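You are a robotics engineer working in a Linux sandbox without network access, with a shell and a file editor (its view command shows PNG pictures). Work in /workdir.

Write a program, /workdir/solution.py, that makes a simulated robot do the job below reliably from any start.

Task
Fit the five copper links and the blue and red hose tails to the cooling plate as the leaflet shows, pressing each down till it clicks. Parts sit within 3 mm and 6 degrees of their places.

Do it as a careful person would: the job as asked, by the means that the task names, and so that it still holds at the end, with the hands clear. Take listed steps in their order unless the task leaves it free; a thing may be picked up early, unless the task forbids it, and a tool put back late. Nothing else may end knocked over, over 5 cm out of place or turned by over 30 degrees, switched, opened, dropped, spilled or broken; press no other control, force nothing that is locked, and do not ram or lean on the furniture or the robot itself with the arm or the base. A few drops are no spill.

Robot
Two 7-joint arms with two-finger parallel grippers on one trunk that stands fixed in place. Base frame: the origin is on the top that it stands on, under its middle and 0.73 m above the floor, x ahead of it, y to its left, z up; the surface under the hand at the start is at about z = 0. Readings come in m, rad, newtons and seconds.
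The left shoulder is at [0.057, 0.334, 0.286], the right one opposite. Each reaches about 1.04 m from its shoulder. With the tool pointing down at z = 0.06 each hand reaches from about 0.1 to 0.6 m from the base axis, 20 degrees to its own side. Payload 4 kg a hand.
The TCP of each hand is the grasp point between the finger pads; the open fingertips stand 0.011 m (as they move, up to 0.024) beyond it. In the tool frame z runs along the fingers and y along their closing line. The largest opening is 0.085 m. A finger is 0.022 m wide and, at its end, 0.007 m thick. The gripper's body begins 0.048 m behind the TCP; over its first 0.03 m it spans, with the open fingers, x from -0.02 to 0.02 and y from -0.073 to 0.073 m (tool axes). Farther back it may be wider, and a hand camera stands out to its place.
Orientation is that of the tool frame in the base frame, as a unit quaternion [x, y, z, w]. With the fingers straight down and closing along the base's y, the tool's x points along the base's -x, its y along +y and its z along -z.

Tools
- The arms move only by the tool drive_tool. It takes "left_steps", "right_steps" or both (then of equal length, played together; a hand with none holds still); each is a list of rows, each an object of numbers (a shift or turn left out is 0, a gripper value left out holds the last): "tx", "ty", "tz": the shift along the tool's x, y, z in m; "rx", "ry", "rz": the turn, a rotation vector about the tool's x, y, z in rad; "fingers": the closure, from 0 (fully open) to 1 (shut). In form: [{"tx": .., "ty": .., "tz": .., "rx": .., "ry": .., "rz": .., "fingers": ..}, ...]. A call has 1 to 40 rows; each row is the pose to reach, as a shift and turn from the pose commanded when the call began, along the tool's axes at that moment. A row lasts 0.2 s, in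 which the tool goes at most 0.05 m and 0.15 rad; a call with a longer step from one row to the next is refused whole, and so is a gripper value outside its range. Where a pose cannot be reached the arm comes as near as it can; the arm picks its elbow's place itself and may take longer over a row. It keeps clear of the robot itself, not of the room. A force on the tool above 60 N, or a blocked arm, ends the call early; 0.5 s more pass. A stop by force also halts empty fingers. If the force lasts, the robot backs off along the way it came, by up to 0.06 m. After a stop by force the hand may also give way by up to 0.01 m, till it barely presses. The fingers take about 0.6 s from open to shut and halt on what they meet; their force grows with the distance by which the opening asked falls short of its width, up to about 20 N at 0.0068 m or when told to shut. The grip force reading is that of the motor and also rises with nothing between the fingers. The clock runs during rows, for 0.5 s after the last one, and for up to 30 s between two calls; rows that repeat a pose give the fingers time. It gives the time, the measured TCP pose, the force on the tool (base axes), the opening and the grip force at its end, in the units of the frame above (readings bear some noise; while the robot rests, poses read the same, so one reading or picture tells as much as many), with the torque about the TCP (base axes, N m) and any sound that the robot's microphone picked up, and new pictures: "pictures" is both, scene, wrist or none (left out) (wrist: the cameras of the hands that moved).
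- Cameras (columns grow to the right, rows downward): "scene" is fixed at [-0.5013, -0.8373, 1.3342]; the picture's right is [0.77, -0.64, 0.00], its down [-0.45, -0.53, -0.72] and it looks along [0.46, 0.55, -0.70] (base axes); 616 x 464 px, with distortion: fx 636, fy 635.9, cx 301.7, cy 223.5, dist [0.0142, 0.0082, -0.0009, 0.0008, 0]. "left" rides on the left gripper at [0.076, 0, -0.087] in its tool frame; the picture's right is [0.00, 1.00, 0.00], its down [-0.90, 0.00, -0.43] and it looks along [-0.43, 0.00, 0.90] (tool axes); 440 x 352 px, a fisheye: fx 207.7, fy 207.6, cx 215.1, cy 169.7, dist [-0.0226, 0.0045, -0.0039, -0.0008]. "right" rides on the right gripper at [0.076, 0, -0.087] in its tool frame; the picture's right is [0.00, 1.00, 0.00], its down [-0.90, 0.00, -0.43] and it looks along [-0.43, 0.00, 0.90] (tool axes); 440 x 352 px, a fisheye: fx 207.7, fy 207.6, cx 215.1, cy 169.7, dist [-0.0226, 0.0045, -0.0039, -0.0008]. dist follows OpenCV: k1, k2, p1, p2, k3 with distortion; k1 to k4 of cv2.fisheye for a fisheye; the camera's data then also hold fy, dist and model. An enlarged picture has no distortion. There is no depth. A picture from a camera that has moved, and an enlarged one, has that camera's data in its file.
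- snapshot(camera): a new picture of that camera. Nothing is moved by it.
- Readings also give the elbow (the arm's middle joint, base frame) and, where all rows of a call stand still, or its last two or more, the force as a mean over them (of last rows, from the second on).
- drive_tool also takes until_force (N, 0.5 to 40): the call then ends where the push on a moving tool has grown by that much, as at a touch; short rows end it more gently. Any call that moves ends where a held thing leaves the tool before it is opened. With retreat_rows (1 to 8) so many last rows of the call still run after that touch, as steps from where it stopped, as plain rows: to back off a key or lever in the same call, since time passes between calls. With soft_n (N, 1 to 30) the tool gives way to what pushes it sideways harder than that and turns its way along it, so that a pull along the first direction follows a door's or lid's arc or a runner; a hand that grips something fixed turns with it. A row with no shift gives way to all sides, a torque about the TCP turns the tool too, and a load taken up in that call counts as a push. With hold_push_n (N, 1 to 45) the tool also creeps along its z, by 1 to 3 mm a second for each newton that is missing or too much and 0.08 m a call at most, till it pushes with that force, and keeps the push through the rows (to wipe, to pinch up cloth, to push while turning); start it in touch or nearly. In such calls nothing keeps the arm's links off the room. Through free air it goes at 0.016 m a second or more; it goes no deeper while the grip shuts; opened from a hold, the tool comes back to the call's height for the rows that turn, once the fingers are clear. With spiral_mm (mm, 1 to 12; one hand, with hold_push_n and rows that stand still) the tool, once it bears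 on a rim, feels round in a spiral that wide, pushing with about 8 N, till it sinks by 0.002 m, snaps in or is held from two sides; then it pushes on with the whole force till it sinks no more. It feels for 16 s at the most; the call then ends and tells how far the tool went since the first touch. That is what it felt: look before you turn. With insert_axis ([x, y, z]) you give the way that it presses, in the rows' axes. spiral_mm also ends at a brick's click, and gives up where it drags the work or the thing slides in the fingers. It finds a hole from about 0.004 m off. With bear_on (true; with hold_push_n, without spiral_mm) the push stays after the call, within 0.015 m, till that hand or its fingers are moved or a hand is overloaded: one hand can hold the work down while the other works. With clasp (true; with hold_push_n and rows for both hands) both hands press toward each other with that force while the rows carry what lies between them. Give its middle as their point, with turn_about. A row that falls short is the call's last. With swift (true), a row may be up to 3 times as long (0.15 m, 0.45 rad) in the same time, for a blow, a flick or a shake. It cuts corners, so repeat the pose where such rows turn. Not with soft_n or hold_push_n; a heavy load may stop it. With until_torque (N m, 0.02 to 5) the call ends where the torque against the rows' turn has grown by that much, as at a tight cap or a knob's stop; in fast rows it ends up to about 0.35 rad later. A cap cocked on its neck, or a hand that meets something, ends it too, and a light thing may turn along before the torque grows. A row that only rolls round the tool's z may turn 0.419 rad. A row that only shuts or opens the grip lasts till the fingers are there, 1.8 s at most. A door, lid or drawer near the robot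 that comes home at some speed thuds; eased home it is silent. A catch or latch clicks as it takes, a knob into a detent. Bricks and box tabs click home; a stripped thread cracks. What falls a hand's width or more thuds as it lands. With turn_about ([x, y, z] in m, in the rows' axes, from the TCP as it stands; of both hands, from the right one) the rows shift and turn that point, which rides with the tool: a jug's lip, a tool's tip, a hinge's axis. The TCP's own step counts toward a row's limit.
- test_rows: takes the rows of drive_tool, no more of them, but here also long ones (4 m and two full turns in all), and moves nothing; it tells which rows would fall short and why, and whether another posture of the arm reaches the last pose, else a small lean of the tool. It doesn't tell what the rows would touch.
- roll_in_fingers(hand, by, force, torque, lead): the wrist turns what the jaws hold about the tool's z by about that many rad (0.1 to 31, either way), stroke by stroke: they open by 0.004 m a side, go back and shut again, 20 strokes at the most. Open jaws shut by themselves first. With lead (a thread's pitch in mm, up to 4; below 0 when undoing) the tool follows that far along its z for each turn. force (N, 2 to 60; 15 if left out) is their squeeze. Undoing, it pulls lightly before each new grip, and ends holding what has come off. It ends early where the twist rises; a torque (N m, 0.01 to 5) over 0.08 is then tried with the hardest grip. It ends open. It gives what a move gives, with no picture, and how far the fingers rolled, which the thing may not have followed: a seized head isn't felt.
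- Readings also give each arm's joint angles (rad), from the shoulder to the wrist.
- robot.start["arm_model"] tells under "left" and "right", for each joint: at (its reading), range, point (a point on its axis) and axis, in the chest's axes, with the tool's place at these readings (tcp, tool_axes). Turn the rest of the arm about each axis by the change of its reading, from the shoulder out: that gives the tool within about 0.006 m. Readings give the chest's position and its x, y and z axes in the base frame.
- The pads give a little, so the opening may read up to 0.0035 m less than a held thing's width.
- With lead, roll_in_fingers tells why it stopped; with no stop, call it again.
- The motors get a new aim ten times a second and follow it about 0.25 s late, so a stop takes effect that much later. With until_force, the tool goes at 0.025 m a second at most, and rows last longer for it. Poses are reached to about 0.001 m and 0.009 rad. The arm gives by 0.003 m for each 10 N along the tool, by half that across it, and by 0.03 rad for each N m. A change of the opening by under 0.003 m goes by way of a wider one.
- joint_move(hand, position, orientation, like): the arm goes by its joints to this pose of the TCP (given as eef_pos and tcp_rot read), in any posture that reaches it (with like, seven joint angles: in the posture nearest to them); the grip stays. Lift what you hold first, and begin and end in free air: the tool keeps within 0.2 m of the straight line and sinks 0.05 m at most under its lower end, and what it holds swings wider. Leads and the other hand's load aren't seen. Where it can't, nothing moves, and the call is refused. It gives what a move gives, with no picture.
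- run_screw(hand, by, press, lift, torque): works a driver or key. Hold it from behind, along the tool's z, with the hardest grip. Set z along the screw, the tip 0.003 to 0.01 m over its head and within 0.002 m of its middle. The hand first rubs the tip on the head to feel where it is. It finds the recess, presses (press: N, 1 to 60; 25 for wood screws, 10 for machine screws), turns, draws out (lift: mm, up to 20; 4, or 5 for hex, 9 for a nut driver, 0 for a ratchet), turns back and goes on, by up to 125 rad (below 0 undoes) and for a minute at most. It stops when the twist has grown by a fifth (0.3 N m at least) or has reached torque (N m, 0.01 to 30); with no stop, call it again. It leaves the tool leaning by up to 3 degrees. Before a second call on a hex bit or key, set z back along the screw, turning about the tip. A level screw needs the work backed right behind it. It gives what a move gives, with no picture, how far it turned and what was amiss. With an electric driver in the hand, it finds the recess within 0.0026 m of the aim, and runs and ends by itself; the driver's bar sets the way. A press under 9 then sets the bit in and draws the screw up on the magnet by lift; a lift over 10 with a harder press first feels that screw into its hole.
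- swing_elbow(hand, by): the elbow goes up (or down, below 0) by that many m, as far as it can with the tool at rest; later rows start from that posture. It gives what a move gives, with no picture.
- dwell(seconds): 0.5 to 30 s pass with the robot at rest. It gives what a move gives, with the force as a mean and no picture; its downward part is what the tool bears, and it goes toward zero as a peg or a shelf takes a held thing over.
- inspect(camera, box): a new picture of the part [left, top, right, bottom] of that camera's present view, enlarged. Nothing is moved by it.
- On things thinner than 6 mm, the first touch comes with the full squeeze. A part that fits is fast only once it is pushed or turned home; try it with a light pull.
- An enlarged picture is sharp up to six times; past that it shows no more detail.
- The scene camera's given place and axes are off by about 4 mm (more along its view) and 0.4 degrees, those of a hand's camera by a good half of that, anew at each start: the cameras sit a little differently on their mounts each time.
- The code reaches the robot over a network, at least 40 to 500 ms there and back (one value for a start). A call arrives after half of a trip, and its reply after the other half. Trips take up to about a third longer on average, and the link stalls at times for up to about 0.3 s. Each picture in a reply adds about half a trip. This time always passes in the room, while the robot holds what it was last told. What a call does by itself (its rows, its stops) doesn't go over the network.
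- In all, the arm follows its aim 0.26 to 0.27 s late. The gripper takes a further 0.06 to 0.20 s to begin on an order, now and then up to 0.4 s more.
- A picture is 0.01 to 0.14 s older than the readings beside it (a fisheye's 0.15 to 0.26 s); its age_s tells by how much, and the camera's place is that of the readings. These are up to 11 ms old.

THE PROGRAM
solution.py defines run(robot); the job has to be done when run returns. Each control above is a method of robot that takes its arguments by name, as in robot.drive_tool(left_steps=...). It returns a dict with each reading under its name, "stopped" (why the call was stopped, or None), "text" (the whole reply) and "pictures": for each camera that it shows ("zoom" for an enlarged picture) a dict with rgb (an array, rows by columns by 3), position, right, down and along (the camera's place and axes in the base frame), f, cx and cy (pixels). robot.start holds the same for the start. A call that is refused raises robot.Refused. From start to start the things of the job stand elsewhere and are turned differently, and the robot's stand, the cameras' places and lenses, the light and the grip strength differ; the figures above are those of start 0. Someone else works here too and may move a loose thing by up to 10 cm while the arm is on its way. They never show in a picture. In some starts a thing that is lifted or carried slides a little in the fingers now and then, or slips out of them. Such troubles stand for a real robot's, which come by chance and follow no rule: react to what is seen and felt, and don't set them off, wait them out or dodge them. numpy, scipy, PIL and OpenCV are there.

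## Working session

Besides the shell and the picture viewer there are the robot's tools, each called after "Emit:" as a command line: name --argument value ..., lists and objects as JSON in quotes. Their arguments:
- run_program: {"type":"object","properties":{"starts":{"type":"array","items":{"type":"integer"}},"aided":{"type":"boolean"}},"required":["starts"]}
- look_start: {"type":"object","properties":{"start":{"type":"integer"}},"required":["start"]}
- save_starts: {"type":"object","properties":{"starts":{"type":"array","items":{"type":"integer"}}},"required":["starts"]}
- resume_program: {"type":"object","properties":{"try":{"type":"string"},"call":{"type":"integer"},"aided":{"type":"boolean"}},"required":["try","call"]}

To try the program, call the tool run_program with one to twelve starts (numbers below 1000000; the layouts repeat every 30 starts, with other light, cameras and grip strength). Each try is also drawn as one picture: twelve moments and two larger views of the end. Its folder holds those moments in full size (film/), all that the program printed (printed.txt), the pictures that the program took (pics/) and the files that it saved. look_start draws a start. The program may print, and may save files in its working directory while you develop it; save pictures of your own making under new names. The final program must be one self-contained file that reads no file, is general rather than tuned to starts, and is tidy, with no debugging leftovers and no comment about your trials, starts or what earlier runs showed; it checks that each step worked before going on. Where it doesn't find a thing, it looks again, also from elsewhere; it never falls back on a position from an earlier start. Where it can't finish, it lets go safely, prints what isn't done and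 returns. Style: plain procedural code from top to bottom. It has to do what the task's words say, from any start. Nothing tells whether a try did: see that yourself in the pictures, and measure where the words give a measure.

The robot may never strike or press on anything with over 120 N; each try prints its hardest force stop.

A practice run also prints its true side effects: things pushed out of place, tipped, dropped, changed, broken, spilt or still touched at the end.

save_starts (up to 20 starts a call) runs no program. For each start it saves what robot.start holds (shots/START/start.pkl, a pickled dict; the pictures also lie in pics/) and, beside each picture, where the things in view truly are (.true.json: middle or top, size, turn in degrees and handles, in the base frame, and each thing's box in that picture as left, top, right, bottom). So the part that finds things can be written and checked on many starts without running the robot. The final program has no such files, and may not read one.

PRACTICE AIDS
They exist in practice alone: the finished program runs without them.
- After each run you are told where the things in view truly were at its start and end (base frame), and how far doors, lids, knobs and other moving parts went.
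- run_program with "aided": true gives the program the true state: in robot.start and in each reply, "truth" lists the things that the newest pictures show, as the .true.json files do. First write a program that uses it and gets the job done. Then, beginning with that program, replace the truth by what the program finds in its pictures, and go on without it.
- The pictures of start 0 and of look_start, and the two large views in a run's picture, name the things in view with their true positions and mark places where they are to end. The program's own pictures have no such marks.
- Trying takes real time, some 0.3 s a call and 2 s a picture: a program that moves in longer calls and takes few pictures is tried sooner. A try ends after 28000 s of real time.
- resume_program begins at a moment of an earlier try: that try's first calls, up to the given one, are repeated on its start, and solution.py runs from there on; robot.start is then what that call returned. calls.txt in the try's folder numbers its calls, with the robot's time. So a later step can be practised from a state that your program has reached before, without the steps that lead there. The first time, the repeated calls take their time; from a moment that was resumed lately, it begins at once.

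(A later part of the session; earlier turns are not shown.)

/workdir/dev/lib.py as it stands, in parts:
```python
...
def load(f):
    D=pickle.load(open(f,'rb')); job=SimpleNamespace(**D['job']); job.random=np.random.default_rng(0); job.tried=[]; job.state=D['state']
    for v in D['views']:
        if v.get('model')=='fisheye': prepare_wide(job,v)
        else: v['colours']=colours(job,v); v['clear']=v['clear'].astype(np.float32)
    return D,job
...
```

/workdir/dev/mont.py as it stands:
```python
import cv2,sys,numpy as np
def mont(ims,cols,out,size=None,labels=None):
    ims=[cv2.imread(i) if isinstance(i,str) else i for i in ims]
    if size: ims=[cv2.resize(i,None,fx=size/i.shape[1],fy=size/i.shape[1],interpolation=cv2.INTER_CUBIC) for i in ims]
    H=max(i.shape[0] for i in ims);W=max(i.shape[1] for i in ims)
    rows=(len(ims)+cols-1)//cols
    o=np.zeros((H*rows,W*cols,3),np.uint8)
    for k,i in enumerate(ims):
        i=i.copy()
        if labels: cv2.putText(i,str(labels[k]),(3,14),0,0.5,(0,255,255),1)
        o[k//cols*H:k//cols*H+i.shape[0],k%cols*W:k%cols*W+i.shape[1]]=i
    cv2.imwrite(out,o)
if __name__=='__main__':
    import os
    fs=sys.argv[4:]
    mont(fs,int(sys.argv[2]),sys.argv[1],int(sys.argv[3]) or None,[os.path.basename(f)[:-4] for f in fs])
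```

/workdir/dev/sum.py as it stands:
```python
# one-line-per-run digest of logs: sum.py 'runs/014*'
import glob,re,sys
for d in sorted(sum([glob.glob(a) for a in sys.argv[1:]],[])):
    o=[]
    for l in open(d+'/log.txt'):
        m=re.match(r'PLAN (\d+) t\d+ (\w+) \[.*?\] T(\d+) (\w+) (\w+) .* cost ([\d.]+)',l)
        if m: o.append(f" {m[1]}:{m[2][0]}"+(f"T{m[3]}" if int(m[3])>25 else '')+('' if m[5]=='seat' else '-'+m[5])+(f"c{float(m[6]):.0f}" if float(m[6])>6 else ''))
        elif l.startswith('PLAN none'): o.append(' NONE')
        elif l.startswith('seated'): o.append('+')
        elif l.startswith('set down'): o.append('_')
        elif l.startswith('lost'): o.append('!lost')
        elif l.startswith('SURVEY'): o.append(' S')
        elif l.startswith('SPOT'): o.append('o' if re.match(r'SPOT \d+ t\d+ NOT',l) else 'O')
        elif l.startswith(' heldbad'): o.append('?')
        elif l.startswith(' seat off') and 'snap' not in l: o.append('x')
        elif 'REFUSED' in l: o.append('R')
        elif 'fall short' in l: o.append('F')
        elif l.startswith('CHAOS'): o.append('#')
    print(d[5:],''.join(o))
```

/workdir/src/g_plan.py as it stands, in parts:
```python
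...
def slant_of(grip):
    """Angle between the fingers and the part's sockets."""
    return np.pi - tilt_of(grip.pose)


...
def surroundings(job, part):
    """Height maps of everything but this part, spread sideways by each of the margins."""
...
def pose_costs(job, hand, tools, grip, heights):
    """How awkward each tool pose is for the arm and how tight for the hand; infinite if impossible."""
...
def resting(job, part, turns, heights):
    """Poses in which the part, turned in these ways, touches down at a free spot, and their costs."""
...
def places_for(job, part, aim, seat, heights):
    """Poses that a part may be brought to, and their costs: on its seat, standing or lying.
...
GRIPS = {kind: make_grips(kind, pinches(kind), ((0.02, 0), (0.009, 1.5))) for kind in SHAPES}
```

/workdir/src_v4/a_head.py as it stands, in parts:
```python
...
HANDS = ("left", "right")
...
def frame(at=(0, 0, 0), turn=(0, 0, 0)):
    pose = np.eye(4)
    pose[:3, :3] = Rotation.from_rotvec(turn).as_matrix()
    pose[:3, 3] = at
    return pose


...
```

```bash
cd /workdir && cat src/b_shapes.py src/c_see.py src/d_fit.py
```

```text
# ---------------------------------------------------------------- shapes
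# A shape is a list of convex pieces, each given as its corner points and its colour.

def ring(middle, radius, axis=(0, 0, 1), count=20):
    angles = np.linspace(0, 2 * np.pi, count, endpoint=False)[:, None]
    return middle + radius * (np.cos(angles) * (0, 1, 0) + np.sin(angles) * np.cross((0, 1, 0), axis))


def turned(x, *sections):
    """Corner points of a round piece at x, from (height, radius) sections in mm."""
    return np.vstack([ring((x, 0, z / 1000), radius / 1000) for z, radius in sections])


def box(*spans):
    return np.array(list(product(*spans)), float)


def socket_shape(x, sleeve):
    return [(turned(x, (-0.1, 4.2)), None),
            (turned(x, (0, 8), (3.5, 9)), "brass"),
            (turned(x, (3.5, 9.8), (18.4, 9.8)), sleeve),
            (turned(x, (18.4, 9), (27.3, 9), (29.7, 5.2)), "brass")]


def link_shape():
    shape, bar, bend = [], [], 0.012
    for side in (-1, 1):
        rings = [ring((side * PITCH / 2, 0, 0.0297), TUBE)]
        for angle in np.linspace(0, np.pi / 2, 4):
            out = np.array([side * np.cos(angle), 0, np.sin(angle)])
            middle = (side * (PITCH / 2 - bend), 0, BAR - bend) + bend * out
            rings.append(ring(middle, TUBE, np.cross((0, 1, 0), out)))
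        shape += socket_shape(side * PITCH / 2, None)
        shape += [(np.vstack(pair), "copper") for pair in zip(rings, rings[1:])]
        bar.append(rings[-1])
    return shape + [(np.vstack(bar), "copper")]


def tail_shape(colour):
    return socket_shape(0, colour) + [(turned(0, (29.7, 4.8), (46, 4.9), (52.5, 4.2)), "brass"),
                                      (turned(0, (52.5, 3.7)), None)]


def plate_shape():
    shape = [(turned(0, (0, 17)) + place, name) for name, place in MARKS.items()]
    for stub in STUBS:
        shape += [(turned(0, (1, 9), (5, 9)) + stub, "brass"),
                  (turned(0, (5, 5), (23, 5)) + stub, "brass")]
    return shape


def placed(shape, pose):
    return [(apply(pose, points), colour) for points, colour in shape]


def corners(shape):
    return np.vstack([points for points, _ in shape])


def fingertip(width):
    """How far the fingertips stand beyond the TCP at an opening."""
    return 0.024 - 0.93 * (0.057 - np.sqrt(0.057 ** 2 - (width / 2 - 0.005) ** 2))


def finger_shape(width):
    tip, inner = fingertip(width), width / 2
    sections = [box((-x, x), (inner, outer), (z,)) for x, outer, z in [
        (0.011, inner + 0.007, tip), (0.011, inner + 0.008, tip - 0.008),
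        (0.012, inner + 0.013, tip - 0.015), (0.014, inner + 0.02, tip - 0.038),
        (0.02, inner + 0.031, tip - 0.051), (0.02, 0.073, -0.055), (0.02, 0.073, -0.09)]]
    return [(np.vstack(pair) * (1, side, 1), None)
            for pair in zip(sections, sections[1:]) for side in (-1, 1)]


@cache
def hand_points(width, opening):
    """Points over the whole hand, with the room that the fingers take as they shut on a width."""
    pieces = [points + (0, 0, fingertip(width) - fingertip(opening)) for points, _ in finger_shape(opening)]
    pieces += [box((-0.023, 0.023), (-0.075, 0.075), (-0.08, -0.05)),
               box((0.02, 0.1), (-0.027, 0.027), (-0.125, -0.07)),
               box((0, 0.085), (-0.048, 0.048), (-0.175, -0.135))]
    lines = [np.linspace(a, b, int(norm(a - b) / 0.006) + 2) for points in pieces for a, b in combinations(points, 2)]
    points = np.vstack(pieces + lines + [ring((0, 0, z), 0.049) for z in np.arange(-0.35, -0.075, 0.01)])
    cell = np.where(points[:, 2:] > -0.04, 0.004, 0.012)
    return points[np.unique(np.floor(points / cell), axis=0, return_index=True)[1]]


def kit_shape():
    """The table, the board with its lip, the plate's body and the leaflet, in the plate's frame."""
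    boxes = [box((-2, 2), (-2, 2), (-FACE_HEIGHT,)),
             box((-0.1, 0.16), (-0.36, 0.36), (0.012 - FACE_HEIGHT,)),
             box((0.152, 0.16), (-0.36, 0.36), (0.036 - FACE_HEIGHT,)),
             box((-0.06, 0.06), (-0.145, 0.145), (0,))]
    boxes += [box((0.2 + z / 2, 0.4), (-0.3, 0.3), (z - FACE_HEIGHT,)) for z in np.arange(0.01, 0.28, 0.01)]
    boxes += [box((0.21 + z, 0.4), (-0.55, 0.55), (z - FACE_HEIGHT,)) for z in np.arange(0.02, 0.15, 0.02)]
    return [(points, None) for points in boxes]


def robot_shape(job):
    feet = [ring((*job.shoulder[hand][:2], 0.16), 0.047) for hand in HANDS]
    mast = [box((-0.1, 0.075), (-0.025, 0.025), (0.105,)), ring((0, 0, 0.06), 0.05), ring((0, 0, 0.3), 0.025)]
    return [(points, None) for points in feet + mast]


def relief(shape):
    """Map of the heights of a shape, seen from above."""
    heights = np.zeros(MAP_SIZE, np.float32)
    for points, _ in sorted(shape, key=lambda piece: piece[0][:, 2].max()):
        corners = np.round((points[:, :2] - MAP_CORNER) / MAP_STEP * 16).astype(np.int32)
        cv2.fillConvexPoly(heights, cv2.convexHull(corners[:, ::-1].copy()), points[:, 2].max(), cv2.LINE_8, 4)
    return heights


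def look_up(grid, corner, step, points):
    """Values of a grid at the cells nearest to the points."""
    cells = np.rint((points[..., :len(corner)] - corner) / step).astype(np.int32)
    return grid[tuple(np.clip(cells[..., k], 0, grid.shape[k] - 1) for k in range(len(corner)))]


def height_over(heights, points):
    return points[..., 2] - look_up(heights, MAP_CORNER, MAP_STEP, points)


MAP_CORNER, MAP_STEP, MAP_SIZE = (-0.2, -0.8), 0.0015, (750, 1070)
KIT_SHAPE = kit_shape()
SHAPES = {"link": link_shape(), "blue": tail_shape("blue"), "red": tail_shape("red")}
PLATE_SHAPE = plate_shape()
# ---------------------------------------------------------------- pictures

def given_pose(picture):
    pose = np.eye(4)
    pose[:3] = np.c_[picture["right"], picture["down"], picture["along"], picture["position"]]
    return pose


def project(lens, pose, points):
    """Pixels of base frame points for a camera at the pose."""
    seen = (np.asarray(points) - pose[:3, 3]) @ pose[:3, :3]
    if lens.get("model") == "fisheye":
        radius = np.hypot(seen[..., 0], seen[..., 1]) + 1e-9
        angle = np.minimum(np.arctan2(radius, seen[..., 2]), 1.5)
        scale = angle * np.polyval([*lens["dist"][::-1], 1], angle * angle) / radius
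    else:
        scale = 1 / np.maximum(seen[..., 2], 1e-3)
    focal = (lens["f"], lens.get("fy", lens["f"]))
    return seen[..., :2] * scale[..., None] * focal + (lens["cx"] - 0.5, lens["cy"] - 0.5)


def camera_pose(job, view):
    return given_pose(view) @ job.correction[view["hand"]]


def sample(image, pixels):
    """Image values at a two-dimensional array of pixels; zero outside."""
    return cv2.remap(image, pixels.astype(np.float32), None, cv2.INTER_LINEAR)


def white_balance(views):
    """Gains that make the bright surfaces of the work area grey."""
    pixels = np.vstack([view["rgb"][20:200, 110:330].reshape(-1, 3) for view in views]) + 1.0
    pixels = pixels[pixels.max(1) < 245]
    pixels = pixels[pixels.sum(1) > np.percentile(pixels.sum(1), 60)]
    return (1 / np.median(pixels / pixels.mean(1, keepdims=True), 0)).astype(np.float32)


def colours(job, view, pale=0.0):
    """How much each pixel looks like copper, brass, red and blue; pale admits blurred ones."""
    rgb = view["rgb"] * job.gain[view["hand"]]
    hue, _, bright = cv2.split(cv2.cvtColor(rgb, cv2.COLOR_RGB2HSV))
    hue = (hue + 60) % 360 - 60
    vivid = (bright - rgb.min(2)) / (bright + 12) + pale
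    return np.dstack([
        ramp(hue, 9, 15) * ramp(hue, 33, 27) * ramp(vivid, 0.28, 0.48),
        ramp(hue, 29, 36) * ramp(hue, 75, 62) * ramp(vivid, 0.42, 0.58),
        ramp(hue, -35, -20) * ramp(hue, 15, 9) * ramp(vivid, 0.28, 0.48),
        ramp(hue, 200, 210) * ramp(hue, 260, 245) * ramp(vivid, 0.28, 0.48),
    ])


def colour_cloud(job, views, corner, size, step):
    """A grid of points and, for each, the colours on which the wide views agree."""
    points = np.moveaxis(np.indices(size), 0, -1) * step + corner
    flat = points.reshape(size[0], -1, 3)
    total, count = 0, 0.05
    for view in views:
        pixels = project(view, camera_pose(job, view), flat)
        weight = sample(view["clear"], pixels) * (0.3 / norm(flat - view["position"], axis=2)) ** 3
        total += sample(np.sqrt(view["colours"]), pixels) * weight[..., None]
        count += weight
    return points, np.moveaxis(total / count[..., None], -1, 0).reshape(4, *size) ** 2


def prepare_wide(job, view):
    """Add the colours of small things, and the mask of what the fingers do not hide."""
    view["colours"] = cv2.morphologyEx(colours(job, view, 0.12), cv2.MORPH_TOPHAT,
                                       np.ones((31, 31), np.uint8))
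    rows, columns = np.indices(view["rgb"].shape[:2])
    across, down = (columns - view["cx"]) / view["f"], (rows - view["cy"]) / view["f"]
    free = (down < 0.12) | ((abs(across) < 0.26) & (down < 0.5))
    view["clear"] = (free & (np.hypot(across, down) < 1.0)).astype(np.float32)


# ---------------------------------------------------------------- the plate

def find_plate(job, views):
    """Rough pose of the plate from its blue and red marks, or None."""
    step = 0.002
    points, cloud = colour_cloud(job, views, (0.1, -0.45, FACE_HEIGHT), (250, 450, 1), step)
    radius = norm(np.indices((27, 27)) - 13, axis=0) * step
    ring = (radius > 0.009) & (radius < MARK_RADIUS)
    around = (radius > 0.02) & (radius < 0.026)
    peaks = []
    for name in MARKS:
        match = cv2.filter2D(cloud[COLOUR[name], ..., 0], -1, ring / ring.sum() - around / around.sum())
        best = (match == ndimage.maximum_filter(match, 15)) & (match > 0.2)
        peaks.append(list(zip(match[best], points[best, 0])))
    pairs = [(a + b, blue, red) for (a, blue), (b, red) in product(*peaks)
             if abs(norm(blue - red) - 5 * PITCH) < 0.015]
    if not pairs:
        return None
    _, blue, red = max(pairs, key=lambda pair: pair[0])
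    yaw = np.arctan2(red[0] - blue[0], blue[1] - red[1])
    return frame((blue + red) / 2, (0, 0, yaw)) @ frame((-ROW, 0, 0))


def mark_pixel(job, view, name):
    """Pixel of the middle of a round mark, from a circle fitted to its rim, or None."""
    rgb = view["rgb"] * job.gain[view["hand"]]
    tint = rgb[..., 0 if name == "red" else 2] - rgb[..., 1]
    pose = camera_pose(job, view)
    angles = np.linspace(0, 2 * np.pi, 90, endpoint=False)
    rays = np.c_[np.cos(angles), np.sin(angles), 0 * angles]
    middle = apply(job.plate, MARKS[name])
    for width in (0.008, 0.006, 0.004, 0.003):
        radii = MARK_RADIUS + np.linspace(-width, width, 61)
        strip = sample(tint, project(view, pose, middle + rays[:, None] * radii[:, None]))
        inside, outside = np.percentile(strip[:, :20], 60), np.median(strip[:, -10:])
        if inside - outside < 15:
            return None
        share = ramp((strip - outside) / (inside - outside), 0.25, 0.75)
        share = np.maximum.accumulate(share[:, ::-1], axis=1)
        rim = radii[0] + 2 * width * share.mean(1)
        circle = least_squares(lambda c: rays[:, :2] @ c[:2] + c[2] - rim, (0, 0, MARK_RADIUS),
                               loss="cauchy", f_scale=width / 20, x_scale=1e-3)
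        middle = middle + (*circle.x[:2], 0)
    if np.mean(abs(circle.fun) < 0.0004) < 0.55:
        return None
    return project(view, pose, middle)


def calibrate(job, views):
    """Refine the plate's pose and both cameras' mounts together; true if the views agree."""
    seen = [(view, name, mark_pixel(job, view, name)) for view in views for name in MARKS]
    seen = [entry for entry in seen if entry[2] is not None]

    def unpack(x):
        mounts = {"left": frame(x[4:7], x[7:10]), "right": frame(x[10:13], x[13:16])}
        return job.plate @ frame(x[:3], (0, 0, x[3])), mounts

    def misfit(x):
        plate, mounts = unpack(x)
        off = [project(view, given_pose(view) @ mounts[view["hand"]], apply(plate, MARKS[name])) - pixel
               for view, name, pixel in seen]
        return np.r_[np.ravel(off) / 0.2, x[4:] / np.tile(np.repeat([0.003, 0.005], 3), 2)]

    if any(sum(entry[0]["hand"] == hand for entry in seen) < 6 for hand in HANDS):
        return False
    best = least_squares(misfit, np.zeros(16), loss="soft_l1", x_scale=1e-3)
    job.plate, job.correction = unpack(best.x)
    job.calibration = (len(seen), np.sqrt(np.mean(best.fun[:-12] ** 2)) * 0.2)  # dev
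    return np.median(abs(best.fun[:-12])) < 3




# ---------------------------------------------------------------- fitting a part to close views

def draw(job, view, shape, solid=False):
    """Picture of a shape's four colours, or of its outline if solid, as the view would see it."""
    image = np.zeros(view["colours"].shape, np.uint8)
    if not shape:
        return image
    pose = camera_pose(job, view)
    points = corners(shape)
    ends = np.cumsum([0] + [len(points) for points, _ in shape])
    pixels = np.rint(np.clip(project(view, pose, points), -5000, 5000) * 16).astype(np.int32)
    distance = np.add.reduceat(norm(points - pose[:3, 3], axis=1), ends[:-1]) / np.diff(ends)
    ahead = np.minimum.reduceat((points - pose[:3, 3]) @ pose[:3, 2], ends[:-1]) > 0.01
    for k in np.argsort(-distance):
        if ahead[k]:
            paint = [255 * (solid or shape[k][1] == name) for name in COLOUR]
            cv2.fillConvexPoly(image, cv2.convexHull(pixels[ends[k]:ends[k + 1]]), paint, cv2.LINE_8, 4)
    return image


def soften(image, sigma):
    small = cv2.resize(image, None, fx=0.25, fy=0.25, interpolation=cv2.INTER_AREA)
    return cv2.GaussianBlur(small.astype(np.float32), (0, 0), sigma / 4)


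def outline(job, view, shape, grow):
    """Mask of the pixels within so many pixels of a shape."""
    outside = 255 - draw(job, view, shape, solid=True)[..., 0]
    return cv2.distanceTransform(outside, cv2.DIST_L2, 3) <= grow


def comparable(job, view, shape, others, grow):
    """Mask, per colour, of the pixels round a shape that neither the fingers nor other things explain."""
    scene = [(points, "copper") for points, _ in shape] + [(points, None) for points, _ in others]
    shown = (draw(job, view, scene)[..., 0] > 0) | ~outline(job, view, others, 2)
    behind = cv2.dilate(draw(job, view, others), np.ones((5, 5), np.uint8)) > 0
    return (shown & (view["clear"] > 0.5) & outline(job, view, shape, grow))[..., None] & ~behind


def pixels_per_mm(view, point):
    return view["f"] / norm(point - view["position"]) / 1000


def fit_part(job, kind, guess, views, others, blurs=(3, 1.5, 0.7), trust=0.02, pivot=frame((0, 0, 0.03))):
    """Pose at which the drawn part best matches the views, and the match (0 to 1) in each.

    The blurs are in mm. Trust is the pull toward the guess, along and about the pivot's axes,
    which settles what the views leave open.
    """
    shape = SHAPES[kind]
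    scales = [pixels_per_mm(view, guess[:3, 3]) for view in views]

    def pose_of(x):
        return guess @ pivot @ frame(x[:3] / 1000, x[3:] / 30) @ inv(pivot)

    def drawn(x, masks, blur):
        pieces = placed(shape, pose_of(x))
        return [soften(draw(job, view, pieces) * mask, blur * scale) / (255 * scale)
                for view, mask, scale in zip(views, masks, scales)]

    x = np.zeros(6)
    for blur in blurs:
        masks = [comparable(job, view, placed(shape, pose_of(x)), others, 3 * blur * scale)
                 for view, scale in zip(views, scales)]
        goal = [soften(view["colours"] * mask, blur * scale) / scale
                for view, mask, scale in zip(views, masks, scales)]

        def misfit(x):
            return np.concatenate([(a - b).ravel() for a, b in zip(drawn(x, masks, blur), goal)])

        for _ in range(6):
            steps = np.eye(6) * blur / 2
            slope = np.array([misfit(x + step) - misfit(x - step) for step in steps]) / blur
            change = np.linalg.solve(slope @ slope.T + trust * np.eye(6), -slope @ misfit(x) - trust * x)
            x += change * min(1, 2 * blur / (norm(change) + 1e-9))
            if norm(change) < blur / 10:
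                break
    match = [2 * np.sum(a * b) / (np.sum(a * a + b * b) + 1e-6) * min(1, 4 * a.sum() / (whole.sum() + 1e-6))
             for a, b, whole in zip(drawn(x, masks, blur), goal, drawn(x, [1] * len(views), blur))]
    return pose_of(x), np.array(match)
```

```bash
cd /workdir && cat dev/t12.py dev/t7.py dev/build.py dev/hooks.py dev/chaos.py; ls dev runs
```

```text
exec(open('dev/lib.py').read())
for f in sys.argv[1:]:
    D,job=load(f); job.failures={h:[] for h in HANDS}
    p=min(job.loose,key=lambda p:norm(middle_of(p.pose)-middle_of(D['guess'])))
    H=surroundings(job,p)
    print(f,(middle_of(p.pose)*1000).round(),'axis',p.pose[:3,2].round(2),'others',[(middle_of(q.pose)*1000).round()[:2].tolist() for q in job.loose if q is not p])
    print(' spots',[((s[:2]*1000).round().astype(int).tolist(),round(float(c),1)) for s,c in free_spots(H[...,1],p.pose[:3,3])])
    places,costs=places_for(job,p,'stand',None,H); st=spun(p.kind,p.pose)
    for hand in HANDS:
        R=[]
        for group in GRIPS[p.kind]:
            for g in group:
                if 'stand' in g.aims:
                    c=pose_costs(job,hand,st@g.pose,g,H)
                    if c.min()<15:
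                        l=pose_costs(job,hand,places@g.pose,g,H); k=np.argmin(l+costs)
                        R.append((round(float(g.cost+c.min()+l[k]+costs[k]),1),'grip %.1f sl%.0f pick %.1f leave %.1f spot %.1f'%(g.cost,np.degrees(slant_of(g)),c.min(),l[k],costs[k]),(places[k,:2,3]*1000).round()))
        print(' ',hand,*sorted(R,key=lambda r:r[0])[:2])
# offline planning on survey dumps: best plan for each loose part that is not plainly upright
exec(open('dev/lib.py').read())
exec(open('dev/hooks.py').read())
for f in sorted(sum([glob.glob(a) for a in sys.argv[1:]],[])):
    D,job=load(f); job.failures={h:[] for h in HANDS}
    if not job.loose: find_parts(job,D['views'])
    for p in job.loose:
        if tilt_of(p.pose)<.4: continue
        x,y={'link':(-ROW,-.092),'blue':(ROW,.115),'red':(ROW,-.115)}[p.kind]
        o=[]
        for aim in('seat','stand','lie'):
            t0=time.time(); P=plan_for(job,p,aim,job.plate@frame((x,y,SEAT),(0,0,np.pi/2)))
            o.append(f'{aim} {time.time()-t0:.1f}s '+(f"{P.hand[0]} c{P.cost:.1f} sl{np.degrees(slant_of(P.grip)):.0f} w{P.grip.width*1000:.0f}/{P.grip.opening*1000:.0f} T{np.degrees(tilt_of(P.place)):.0f}" if np.isfinite(P.cost) else '-'))
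        print(f[5:-11],dev_part(p),' | '.join(o),flush=True)
import glob,sys
src=''.join(open(f).read() for f in sorted(glob.glob('/workdir/src/*.py')))
if 'final' in sys.argv:
    src=''.join(l for l in src.splitlines(True) if not l.rstrip().endswith('# dev'))
else:
    src+=open('/workdir/dev/hooks.py').read()
    if len(sys.argv)>1: src+=open(sys.argv[1]).read()
open('/workdir/solution.py','w').write(src)
exec(compile(src,'solution.py','exec'),{})
print(len(src.splitlines()),'lines')

# ------------------------------------------------ dev hooks
import pickle, time, traceback
LOG = None
def dev_note(*a):
    global LOG
    if LOG is None: LOG = open('log.txt', 'w')
    print(*a, file=LOG, flush=True)
def mm(v, d=1): return np.round(np.asarray(v) * 1000, d).tolist()
def deg(v): return np.round(np.degrees(v), 1).tolist()
class DevRobot:
    def __init__(s, r): s.r = r; s.start = r.start; s.Refused = r.Refused; s.n = 0; s.truth = r.start.get('truth'); s.t = 0
    def __getattr__(s, name):
        def call(**kw):
            s.n += 1
            h = kw.get('hand') or kw.get('camera') or ('left' if 'left_steps' in kw else 'right')
            try: r = getattr(s.r, name)(**kw)
            except s.Refused as e:
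                dev_note(f'  ! {s.n} {name} {h} REFUSED {str(e)[:300]}'); raise
            if r.get('truth') is not None: s.truth = r['truth']
            o = {k: v for k, v in kw.items() if k in ('until_force', 'hold_push_n')}
            if h + '_eef_pos' in r and name != 'test_rows':
                s.t = r['time_s']
                dev_note(f"  {'!' if r['stopped'] or r.get('heard') else '.'} {s.n} t{r['time_s']:.0f} {name[:5]} {h[0]} n{len(kw.get(h + '_steps', []))} {o or ''} p{mm(r[h + '_eef_pos'])} w{r[h + '_grip_width']} F{r[h + '_wrist_force']} J{np.round(r[h + '_joint angles'], 1).tolist()} {r.get('heard') or ''} {(r['stopped'] or '')[:150]}")
            elif name == 'test_rows': dev_note(f"  {'!' if 'fall short' in r['text'] else '.'} {s.n} test {h[0]} {r['text'][:300]!r}")
            return r
        return call
def dev_truth(job, kind, pose):
    c = apply(pose, (0, 0, 0.0295 if kind == 'link' else 0.0265))
    T = [t for t in job.robot.truth or [] if (kind in t['name']) and ('link' in t['name'] or 'tail' in t['name'])]
    if not T: return ''
    t = min(T, key=lambda t: norm(c - t['centre']))
    yaw = (np.degrees(np.arctan2(pose[1, 0], pose[0, 0])) - t['yaw'] + 90) % 180 - 90
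    return f"| vs true {mm(c - t['centre'])} yaw {yaw if kind == 'link' else 0:.1f} tilt {deg(tilt_of(pose))}/{t['tilt']}"
def dev_dump(job, name, views, **kw):
    keep = {k: getattr(job, k) for k in ('gain', 'correction', 'plate', 'fitted', 'loose', 'shoulder', 'failures')}
    V = [{k: (v > 0.5 if k == 'clear' else v) for k, v in view.items() if k != 'colours'} for view in views]
    pickle.dump(dict(job=keep, views=V, truth=job.robot.truth, state={k: v for k, v in job.state.items() if k != 'pictures'}, **kw), open(f'{job.robot.n:03d}_{name}.pkl', 'wb'))
def dev_part(p): return f'{p.kind[0]}{mm(middle_of(p.pose), 0)}T{np.degrees(tilt_of(p.pose)):.0f}m{p.match:.2f}'.replace('.0,', ',').replace('.0]', ']').replace(' ', '')
def dev_survey(job, views, tag, **kw):
    new = [p for p in job.tried if any(p is q for q in job.loose)]
    dev_note(f'{tag.upper()} {job.robot.n} t{job.robot.t:.0f}', *map(dev_part, new), 'NOT', *[dev_part(p) for p in job.tried if p.match > 0.6 and not any(p is q for q in job.loose)])
    for p in new:
        if tag == 'spot': dev_note('   ', dev_truth(job, p.kind, p.pose))
    job.tried = []
    dev_dump(job, tag, views, **kw)
def dev_fit(job, tag, kind, guess, pose, match, views):
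    d = inv(guess) @ pose
    dev_note(f' {tag} {job.robot.n}', kind, np.round(match, 2), 'shift', mm(middle_of(d) - (0, 0, 0.03)), 'turn', deg(rotvec(d)), dev_truth(job, kind, pose))
    dev_dump(job, tag, views, kind=kind, guess=guess, pose=pose)
def dev_seat(job, hand, grip, seat):
    p = tool_pose(job, hand) @ inv(grip.pose)
    went = [l for l in job.state['text'].split('\n') if 'since the first' in l]
    dev_note(' seat off', mm((p - seat)[:3, 3]), deg(rotvec(p @ inv(seat))), job.state.get('heard'), went[0][-28:] if went else '')
def dev_plan(job, plan):
    if plan is None: return dev_note('PLAN none')
    g = plan.start @ plan.grip.pose
    dev_note(f'PLAN {job.robot.n} t{job.robot.t:.0f} {plan.part.kind} {mm(middle_of(plan.start), 0)} T{np.degrees(tilt_of(plan.start)):.0f} {plan.hand} {plan.aim} {mm(plan.place[:3, 3], 0)} cost {plan.cost:.1f} slant {np.degrees(slant_of(plan.grip)):.0f} lean {180 - np.degrees(tilt_of(g)):.0f} tw {wrist_of(job, plan.hand, g)[2]:.1f}/{wrist_of(job, plan.hand, plan.place @ plan.grip.pose)[2]:.1f} w{plan.grip.width*1000:.0f}/{plan.grip.opening*1000:.0f}')

# ---- chaos: let parts fall over the plate (practice only)
_carry = carry
CH = np.random.default_rng(int(time.time() * 1e3) % 2 ** 32)
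DROPS = {}
def carry(job, hand, part, grip, place):
    _carry(job, hand, part, grip, place)
    n = len(job.fitted)
    if place[2, 3] > 0.05 and holds(job, hand) and DROPS.get(n, 0) < 1 and CH.random() < (0.35 if n < 2 else 0.8):
        DROPS[n] = 1
        here = tool_pose(job, hand)
        up = raised(here, 0.135 - (here @ inv(grip.pose))[2, 3])
        off = np.r_[CH.uniform(-0.8, 0.25) * (place[0, 3] - job.plate[0, 3]) * 2, CH.uniform(-0.06, 0.06), 0]
        mid = frame(off, (0, 0, 0)) @ up
        mid = mid @ frame(turn=CH.normal(0, 0.15, 3))
        move(job, hand, [up, mid])
        dev_note('CHAOS')
        set_fingers(job, hand, 0.03); set_fingers(job, hand, 0)
dev:
base.py
build.py
cam.py
chaos.py
col.py
drops.pkl
drops_a.pkl
dropsim.py
gather.py
hooks.py
leaf.py
lg.sh
lib.py
list.py
list2.py
mont.py
motion0.py
show1.py
showfit.py
showsurvey.py
sum.py
t1.py
t10.py
t10b.py
t10show.py
t11.py
t12.py
t2.py
t3.py
t4.py
t5.py
t6.py
t7.py
t8.py
t9.pkl
t9.py
t9show.py

runs:
002_start1
004_start0
005_start0
006_start0
007_start0
008_start0
009_start0
010_start13
011_start14
011_start16
011_start28
011_start31
011_start6
011_start9
012_start0
012_start2
013_start1
013_start2
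013_start28
013_start3
013_start4
013_start6
014_start0
014_start3
014_start4
014_start6
014_start8
014_start9
015_start10
015_start12
015_start13
015_start5
015_start7
016_start11
016_start14
016_start15
016_start16
016_start17
016_start18
017_start19
017_start20
017_start21
017_start22
017_start23
017_start24
017_start25
017_start26
017_start27
017_start29
```

```bash
cd /workdir && export OMP_NUM_THREADS=1 OPENBLAS_NUM_THREADS=1 MALLOC_TRIM_THRESHOLD_=4000000000 MALLOC_MMAP_THRESHOLD_=1000000000; cat dev/lib.py; python3 dev/sum.py 'runs/016*'; python3 dev/sum.py 'runs/017*'; grep -h PLAN runs/016_start17/log.txt
```

```text
import glob,pickle,sys,time
for f in sorted(glob.glob('/workdir/src/*.py')): exec(compile(open(f).read(),f,'exec'))
sys.path.insert(0,'/workdir/dev')
from mont import mont
np.set_printoptions(precision=4,suppress=True,linewidth=160)
def dataset(f,cal=True):
    D=pickle.load(open(f,'rb'))
    for d in D['data']: d['pic']['hand']=d['hand']
    job=SimpleNamespace(correction={h:np.eye(4) for h in HANDS})
    sv=[d['pic'] for d in D['data'] if d['tag']=='survey']
    job.gain={h:white_balance([v for v in sv if v['hand']==h]) for h in HANDS}
    for v in sv: prepare_wide(job,v)
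    job.plate=find_plate(job,sv); job.rough=job.plate
    job.ok=calibrate(job,[d['pic'] for d in D['data'] if d['tag']=='plate'])
    return D,job,sv
def true_pose(t):
    """pose from a truth entry; lean direction unknown for leaning parts -> upright guess"""
    kind='link' if 'link' in t['name'] else t['name'].split()[0]
    yaw=np.radians(t['yaw']); tilt=np.radians(t['tilt'])
    R=frame(turn=(0,0,yaw))
    if t['tilt']>60: R=R@frame(turn=(-tilt,0,0))
    h=0.0295 if kind=='link' else 0.0265
    return kind,frame(t['centre'])@R@frame((0,0,-h))
def centre(kind,pose): return apply(pose,(0,0,0.0295 if kind=='link' else 0.0265))
def is_part(t): return 'link' in t['name'] or 'tail' in t['name']
def describe(kind,pose,t):
    yaw=np.degrees(np.arctan2(pose[1,0],pose[0,0])); tilt=np.degrees(np.arccos(np.clip(pose[2,2],-1,1)))
    return f"d{((centre(kind,pose)-t['centre'])*1000).round(1)} yaw {((yaw-t['yaw']+90)%180-90):5.1f} tilt {tilt:5.1f}/{t['tilt']}"
def overlay(job,view,shape):
    im=np.ascontiguousarray(view['rgb'][...,::-1]).copy()
    d=draw(job,view,shape)
    for c,col in enumerate([(0,255,0),(255,255,0),(255,0,255),(0,255,255)]):
        cs,_=cv2.findContours(np.ascontiguousarray(d[...,c]),cv2.RETR_LIST,cv2.CHAIN_APPROX_NONE)
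        cv2.drawContours(im,cs,-1,col,1)
    return im
def load(f):
    D=pickle.load(open(f,'rb')); job=SimpleNamespace(**D['job']); job.random=np.random.default_rng(0); job.tried=[]; job.state=D['state']
    for v in D['views']:
        if v.get('model')=='fisheye': prepare_wide(job,v)
        else: v['colours']=colours(job,v); v['clear']=v['clear'].astype(np.float32)
    return D,job
def panel(job,v,shape,crop=None):
    c=(v['colours'][...,[3,1,0]]*200+v['colours'][...,[2]]*np.array([200,0,200])+55*(1-v['clear'][...,None])).clip(0,255).astype(np.uint8)
    a,b=overlay(job,v,shape),overlay(job,dict(v,rgb=c[...,::-1]),shape)
    return [a,b] if crop is None else [a[crop:-crop,crop:-crop],b[crop:-crop,crop:-crop]]
016_start11  SO 65:l+ 83:l+ 104:b+ 126:r+ 144:l+ 163:l+ 183:l+
016_start14  S 57:l!lost S 97:l+ 114:l+ 135:b!lost S 176:b+ 198:r+ 217:l+ 236:l+ 257:lT97-lie_ 276:lT98-stand_ 296:l+
016_start15  S 54:l+ 71:l+ 89:b+ 109:r+ 128:l+ 147:l+ 167:lT99-lie_ 186:lT98-stand_ 206:l+
016_start16  S 55:l+ 73:l+ 93:bT92-lie_ 111:bT92-lie_ 129:bT92-stand_ 150:b+ 170:r+ 189:l+ 208:l+ 228:l+
016_start17  S 55:l+ 72:l+ 92:bxx+ 129:r+ 150:l+ 170:l+ 192:lT98-liec8_ 211:lT98-lie_ 228:lT98-lie_ 245:lT98-standc11_ 264:l+
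016_start18  S 55:l+ 73:l+ 92:bx+ 121:r+ 141:l+ 159:l+ 178:lT98-liec6_ 197:lT98-standc6!lost S 239:lT97-standc6_ 269:l+
017_start19  S 55:l+ 73:l+ 93:b+ 112:r+ 131:l+ 150:l+ 171:lc8+
017_start20  S 54:l+ 71:l+ 93:b+ 112:rxx?x?x_ 167:r S 202:rT89-stand_ 220:r+ 238:l+ 259:l+ 279:l+
017_start21  S 55:l+ 72:l+ 93:b+ 115:r+ 133:l!lost S 174:l+ 193:l+ 215:l+
017_start22  S 56:l!lost S 93:l+ 114:l+ 133:b+ 154:r!lost S 194:rT94-liec12_ 215:rT92-stand?_ 237:r S 272:rT94-stand_ 290:r+ 311:l+ 331:l+ 350:l+
017_start23  SO 62:l+ 80:l+ 99:b+ 119:r+ 138:l+ 158:l+ 180:l+
017_start24  SO 65:l+ 83:l+ 102:b+ 120:r+ 140:l+ 162:l+ 182:l+
017_start25  S 55:l!lost S 92:l+ 113:l+ 135:bxx?x?x_ 187:b S 220:bT94-standc7_ 243:b!lost S 284:b+ 303:r+ 322:l+ 343:l!lost S 384:l+ 405:l+
017_start26  S 54:l!lost S 92:l+ 113:l+ 131:b+ 151:rT91-lie_ 169:rT92-stand!lost S 209:rT92-standc6_ 226:r+ 246:l+ 264:l+ 285:l+
017_start27  S 52:l+ 69:l+ 89:b+ 110:r+ 129:l+ 150:l+ 170:lT97-liec7_ 190:lT98-stand_ 211:l+
017_start29  S 52:l!lost S 90:l+ 107:l+ 128:b+ 149:r+ 169:l+ 189:l+ 210:lT99-lie!lost S 251:lT99-lie!lost S 290:lT98-lie_ 309:lT98-standc7!lost S 354:lT98-standc8_ 374:l+
PLAN 55 t144 link [139.0, -90.0, 30.0] T0 left seat [297.0, 1.0, 55.0] cost 1.0 slant 15 lean 15 tw 0.4/-0.8 w9/29
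PLAN 72 t194 link [264.0, -253.0, 43.0] T0 right seat [297.0, -91.0, 55.0] cost 1.1 slant 15 lean 15 tw 0.4/0.6 w9/29
PLAN 92 t238 blue [136.0, -176.0, 31.0] T0 left seat [297.0, 70.0, 55.0] cost 1.7 slant 28 lean 28 tw 0.2/-1.4 w10/30
PLAN 129 t352 red [377.0, -261.0, 42.0] T0 right seat [297.0, -160.0, 55.0] cost 0.2 slant 0 lean 0 tw 0.1/0.4 w10/30
PLAN 150 t404 link [133.0, 39.0, 31.0] T0 left seat [229.0, 47.0, 55.0] cost 1.4 slant 15 lean 15 tw 0.4/-0.4 w9/29
PLAN 170 t450 link [238.0, -324.0, 43.0] T0 right seat [229.0, -45.0, 55.0] cost 2.3 slant 28 lean 28 tw 0.1/0.4 w9/29
PLAN 192 t502 link [107.0, 184.0, 8.0] T98 right lie [260.0, 220.0, 25.0] cost 8.0 slant 80 lean 18 tw -1.1/0.5 w20/40
PLAN 211 t555 link [260.0, 191.0, 21.0] T98 right lie [335.0, 216.0, 25.0] cost 2.0 slant 80 lean 18 tw 0.5/-0.0 w20/40
PLAN 228 t602 link [319.0, 189.0, 21.0] T98 left lie [335.0, 236.0, 25.0] cost 1.7 slant 98 lean 0 tw 1.5/1.5 w20/40
PLAN 245 t657 link [319.0, 210.0, 21.0] T98 left stand [260.0, 190.0, 12.0] cost 10.9 slant 65 lean 33 tw -1.1/-2.5 w20/40
PLAN 264 t708 link [261.0, 190.0, 42.0] T0 right seat [229.0, -137.0, 55.0] cost 1.4 slant 15 lean 15 tw -1.6/0.5 w9/29
```

```bash
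cd /workdir && export OMP_NUM_THREADS=1 OPENBLAS_NUM_THREADS=1 MALLOC_TRIM_THRESHOLD_=4000000000 MALLOC_MMAP_THRESHOLD_=1000000000; ls runs/016_start17/*before.pkl runs/016_start16/*before.pkl; python3 dev/t12.py runs/016_start17/2[0-4]*_before.pkl runs/016_start17/25*_before.pkl runs/016_start16/117_before.pkl; cat dev/t9.py
```

```text
runs/016_start16/059_before.pkl
runs/016_start16/078_before.pkl
runs/016_start16/098_before.pkl
runs/016_start16/117_before.pkl
runs/016_start16/135_before.pkl
runs/016_start16/155_before.pkl
runs/016_start16/176_before.pkl
runs/016_start16/195_before.pkl
runs/016_start16/214_before.pkl
runs/016_start16/234_before.pkl
runs/016_start17/059_before.pkl
runs/016_start17/078_before.pkl
runs/016_start17/098_before.pkl
runs/016_start17/137_before.pkl
runs/016_start17/156_before.pkl
runs/016_start17/176_before.pkl
runs/016_start17/198_before.pkl
runs/016_start17/216_before.pkl
runs/016_start17/234_before.pkl
runs/016_start17/250_before.pkl
runs/016_start17/270_before.pkl
runs/016_start17/216_before.pkl [260. 191.  21.] axis [ 0.   -0.99 -0.14] others []
 spots [([260, 230], 0.1), ([320, 190], 0.3), ([260, -290], 2.0), ([260, 410], 2.8), ([340, 410], 2.8), ([400, 450], 3.1), ([320, -330], 3.3), ([220, 170], 3.9)]
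  left (inf, 'grip 1.0 sl65 pick 2.6 leave inf spot 0.1', array([260., 230.])) (inf, 'grip 1.8 sl65 pick 2.6 leave inf spot 0.1', array([260., 230.]))
  right (inf, 'grip 1.0 sl65 pick 0.3 leave inf spot 0.1', array([260., 230.])) (inf, 'grip 1.8 sl65 pick 0.3 leave inf spot 0.1', array([260., 230.]))
runs/016_start17/234_before.pkl [319. 189.  21.] axis [-0.49 -0.86 -0.14] others []
 spots [([320, 210], 0.1), ([240, 210], 1.2), ([320, -290], 2.0), ([340, 410], 2.8), ([240, -270], 2.8), ([260, 410], 2.8), ([400, 450], 3.0), ([360, 150], 4.8)]
  left (inf, 'grip 1.0 sl65 pick 1.4 leave inf spot 0.1', array([320., 210.])) (inf, 'grip 1.8 sl65 pick 1.0 leave inf spot 0.1', array([320., 210.]))
  right (inf, 'grip 1.0 sl65 pick 0.7 leave inf spot 0.1', array([320., 210.])) (inf, 'grip 1.8 sl65 pick 0.3 leave inf spot 0.1', array([320., 210.]))
runs/016_start17/250_before.pkl [319. 210.  21.] axis [-0.5  -0.86 -0.14] others []
 spots [([320, 230], 0.1), ([260, 190], 0.4), ([320, -290], 2.1), ([340, 410], 2.7), ([260, 410], 2.8), ([240, -270], 2.9), ([400, 450], 2.9), ([220, 250], 4.1)]
  left (10.9, 'grip 1.0 sl65 pick 6.4 leave 3.1 spot 0.4', array([260., 190.])) (11.7, 'grip 1.8 sl65 pick 6.4 leave 3.1 spot 0.4', array([260., 190.]))
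  right (inf, 'grip 1.0 sl65 pick 0.3 leave inf spot 0.1', array([320., 230.])) (inf, 'grip 1.8 sl65 pick 0.3 leave inf spot 0.1', array([320., 230.]))
runs/016_start16/117_before.pkl [ 341. -170.   21.] axis [-0.5   0.87 -0.03] others [[177.0, 310.0], [282.0, 333.0], [116.0, 231.0], [334.0, -283.0]]
 spots [([320, -190], 0.2), ([240, -190], 1.3), ([360, -410], 2.9), ([280, -410], 2.9), ([220, -450], 3.2), ([340, 270], 3.6), ([280, -250], 4.6), ([360, -130], 4.8)]
  left (inf, 'grip 3.0 sl65 pick 0.2 leave inf spot 0.2', array([ 320., -190.])) (inf, 'grip 4.5 sl65 pick 0.2 leave inf spot 0.2', array([ 320., -190.]))
  right (11.9, 'grip 3.0 sl65 pick 6.3 leave 2.4 spot 0.2', array([ 320., -190.])) (12.7, 'grip 3.0 sl65 pick 0.9 leave 4.3 spot 4.6', array([ 280., -250.]))
# planner coverage on simulated drops: t9.py [step] [only-list file]
exec(open('dev/lib.py').read())
import os,collections
from multiprocessing import Pool
drops=pickle.load(open('dev/drops.pkl','rb'))
def scene(i):
    n,kind,pose=drops[i]
    job=SimpleNamespace(plate=frame(((.3125,.2625)[i%2],(.055,.005,-.045,-.095)[i//2%4],FACE_HEIGHT)),failures={h:[] for h in HANDS},random=np.random.default_rng(0),
        shoulder={'left':np.array([.06,.33,.286]),'right':np.array([.06,-.33,.286])})
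    seats=[job.plate@frame((x,y,SEAT),(0,0,np.pi/2)) for _,_,x,y in LEAFLET_STEPS]
    job.fitted=[SimpleNamespace(kind=LEAFLET_STEPS[k][1],pose=seats[k]) for k in range(n)]
    job.loose=[SimpleNamespace(kind=kind,pose=plumbed(job.plate@pose))]
    return job,kind,seats[n]
def one(i):
    job,kind,seat=scene(i); t0=time.time(); P=best_plan(job,kind,seat); p=job.loose[0]
    return i,len(job.fitted),kind,(middle_of(drops[i][2])*1000).round().astype(int).tolist(),round(np.degrees(tilt_of(p.pose))),(P.aim,round(float(P.cost),1),round(P.grip.width*1000),round(np.degrees(slant_of(P.grip)))) if P else None,round(time.time()-t0,1)
if __name__=='__main__':
    idx=eval(sys.argv[1]) if len(sys.argv)>1 else range(0,len(drops),2)
    with Pool(2) as pool: R=pool.map(one,idx,2)
    pickle.dump(R,open('dev/t9.pkl','wb'))
    print(collections.Counter((r[2]=='link','none' if r[5] is None else '>13' if r[5][1]>13 else '>8' if r[5][1]>8 else 'ok') for r in R),'time',np.mean([r[6] for r in R]),max(r[6] for r in R))
    for r in R:
        if r[5] is None or r[5][1]>13: print(*r)
```

```bash
cd /workdir && export OMP_NUM_THREADS=1 OPENBLAS_NUM_THREADS=1 MALLOC_TRIM_THRESHOLD_=4000000000 MALLOC_MMAP_THRESHOLD_=1000000000; cat > dev/t13.py <<'EOF'
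exec(open('dev/lib.py').read())
D,job=load('runs/016_start17/216_before.pkl'); job.failures={h:[] for h in HANDS}
p=job.loose[0]; H=surroundings(job,p)
for kind in ('link','blue'):
    p.kind=kind
    places,costs=places_for(job,p,'stand',None,H)
    tilt=1.71 if kind=='link' else 1.6
    flat,fc=resting(job,p,[(tilt,0,0),(-tilt,0,0)],H)
    for group in GRIPS[kind]:
        for g in group:
            if 'stand' in g.aims and slant_of(g)>.9:
                l=min((pose_costs(job,h,places@g.pose,g,H)+costs).min() for h in HANDS)
                k=min((pose_costs(job,h,flat@frame(turn=(0,0,s))@g.pose,g,H)+fc).min() for h in HANDS for s in (0,np.pi))
                if l+k+g.cost<9: print(kind,'w%.0f/%.0f cost %.1f sl %.0f camup %.2f leave %.1f pick %.1f sum %.1f'%(g.width*1e3,g.opening*1e3,g.cost,np.degrees(slant_of(g)),g.pose[2,0],l,k,l+k+g.cost),(g.pose[:3,3]*1e3).round(),g.pose[:3,1].round(2))
EOF
python3 dev/t13.py
```

```text
link w20/40 cost 1.0 sl 57 camup 0.84 leave 2.6 pick 0.4 sum 4.0 [ 23. -18.  26.] [ 1. -0.  0.]
link w20/40 cost 1.8 sl 57 camup 0.84 leave 2.1 pick 0.4 sum 4.3 [ 23. -20.  28.] [ 1. -0.  0.]
link w20/40 cost 1.0 sl 65 camup 0.91 leave 2.9 pick 0.4 sum 4.2 [ 23. -19.  23.] [ 1. -0.  0.]
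link w20/40 cost 1.8 sl 65 camup 0.91 leave 2.9 pick 0.4 sum 5.0 [ 23. -21.  24.] [ 1. -0.  0.]
link w20/40 cost 1.0 sl 57 camup 0.84 leave 2.1 pick 0.4 sum 3.5 [23. 18. 26.] [-1.  0.  0.]
link w20/40 cost 1.8 sl 57 camup 0.84 leave 2.2 pick 0.4 sum 4.4 [23. 20. 28.] [-1.  0.  0.]
link w20/40 cost 1.0 sl 65 camup 0.91 leave 3.2 pick 0.4 sum 4.6 [23. 19. 23.] [-1.  0.  0.]
link w20/40 cost 1.8 sl 65 camup 0.91 leave 3.3 pick 0.4 sum 5.4 [23. 21. 24.] [-1.  0.  0.]
link w20/29 cost 2.5 sl 57 camup 0.84 leave 2.1 pick 0.4 sum 5.0 [ 23. -18.  26.] [ 1. -0.  0.]
link w20/29 cost 3.3 sl 57 camup 0.84 leave 0.9 pick 0.4 sum 4.6 [ 23. -20.  28.] [ 1. -0.  0.]
link w20/29 cost 2.5 sl 65 camup 0.91 leave 2.9 pick 0.4 sum 5.7 [ 23. -19.  23.] [ 1. -0.  0.]
link w20/29 cost 3.3 sl 65 camup 0.91 leave 2.9 pick 0.4 sum 6.5 [ 23. -21.  24.] [ 1. -0.  0.]
link w20/29 cost 2.5 sl 57 camup 0.84 leave 2.1 pick 0.4 sum 5.0 [23. 18. 26.] [-1.  0.  0.]
link w20/29 cost 3.3 sl 57 camup 0.84 leave 2.2 pick 0.4 sum 5.9 [23. 20. 28.] [-1.  0.  0.]
link w20/29 cost 2.5 sl 65 camup 0.91 leave 3.2 pick 0.4 sum 6.1 [23. 19. 23.] [-1.  0.  0.]
link w20/29 cost 3.3 sl 65 camup 0.91 leave 3.3 pick 0.4 sum 6.9 [23. 21. 24.] [-1.  0.  0.]
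blue w10/30 cost 3.0 sl 65 camup -0.91 leave 2.7 pick 0.3 sum 6.0 [ 0. 20. 54.] [ 1. -0.  0.]
blue w10/30 cost 3.0 sl 65 camup 0.91 leave 2.6 pick 0.3 sum 5.9 [ -0. -20.  54.] [ 1. -0.  0.]
blue w10/19 cost 4.5 sl 65 camup -0.91 leave 2.7 pick 0.3 sum 7.5 [ 0. 20. 54.] [ 1. -0.  0.]
blue w10/19 cost 4.5 sl 65 camup 0.91 leave 2.6 pick 0.3 sum 7.4 [ -0. -20.  54.] [ 1. -0.  0.]
blue w20/40 cost 1.0 sl 57 camup 0.84 leave 2.4 pick 0.4 sum 3.8 [ -0. -18.  26.] [ 1. -0.  0.]
blue w20/40 cost 1.8 sl 57 camup 0.84 leave 2.5 pick 0.4 sum 4.6 [ -0. -20.  28.] [ 1. -0.  0.]
blue w20/40 cost 1.0 sl 65 camup 0.91 leave 3.3 pick 0.3 sum 4.6 [ -0. -19.  23.] [ 1. -0.  0.]
blue w20/40 cost 1.8 sl 65 camup 0.91 leave 3.4 pick 0.3 sum 5.5 [ -0. -21.  24.] [ 1. -0.  0.]
blue w20/29 cost 2.5 sl 57 camup 0.84 leave 2.4 pick 0.4 sum 5.3 [ -0. -18.  26.] [ 1. -0.  0.]
blue w20/29 cost 3.3 sl 57 camup 0.84 leave 2.5 pick 0.4 sum 6.1 [ -0. -20.  28.] [ 1. -0.  0.]
blue w20/29 cost 2.5 sl 65 camup 0.91 leave 3.0 pick 0.3 sum 5.8 [ -0. -19.  23.] [ 1. -0.  0.]
blue w20/29 cost 3.3 sl 65 camup 0.91 leave 3.0 pick 0.3 sum 6.6 [ -0. -21.  24.] [ 1. -0.  0.]
```

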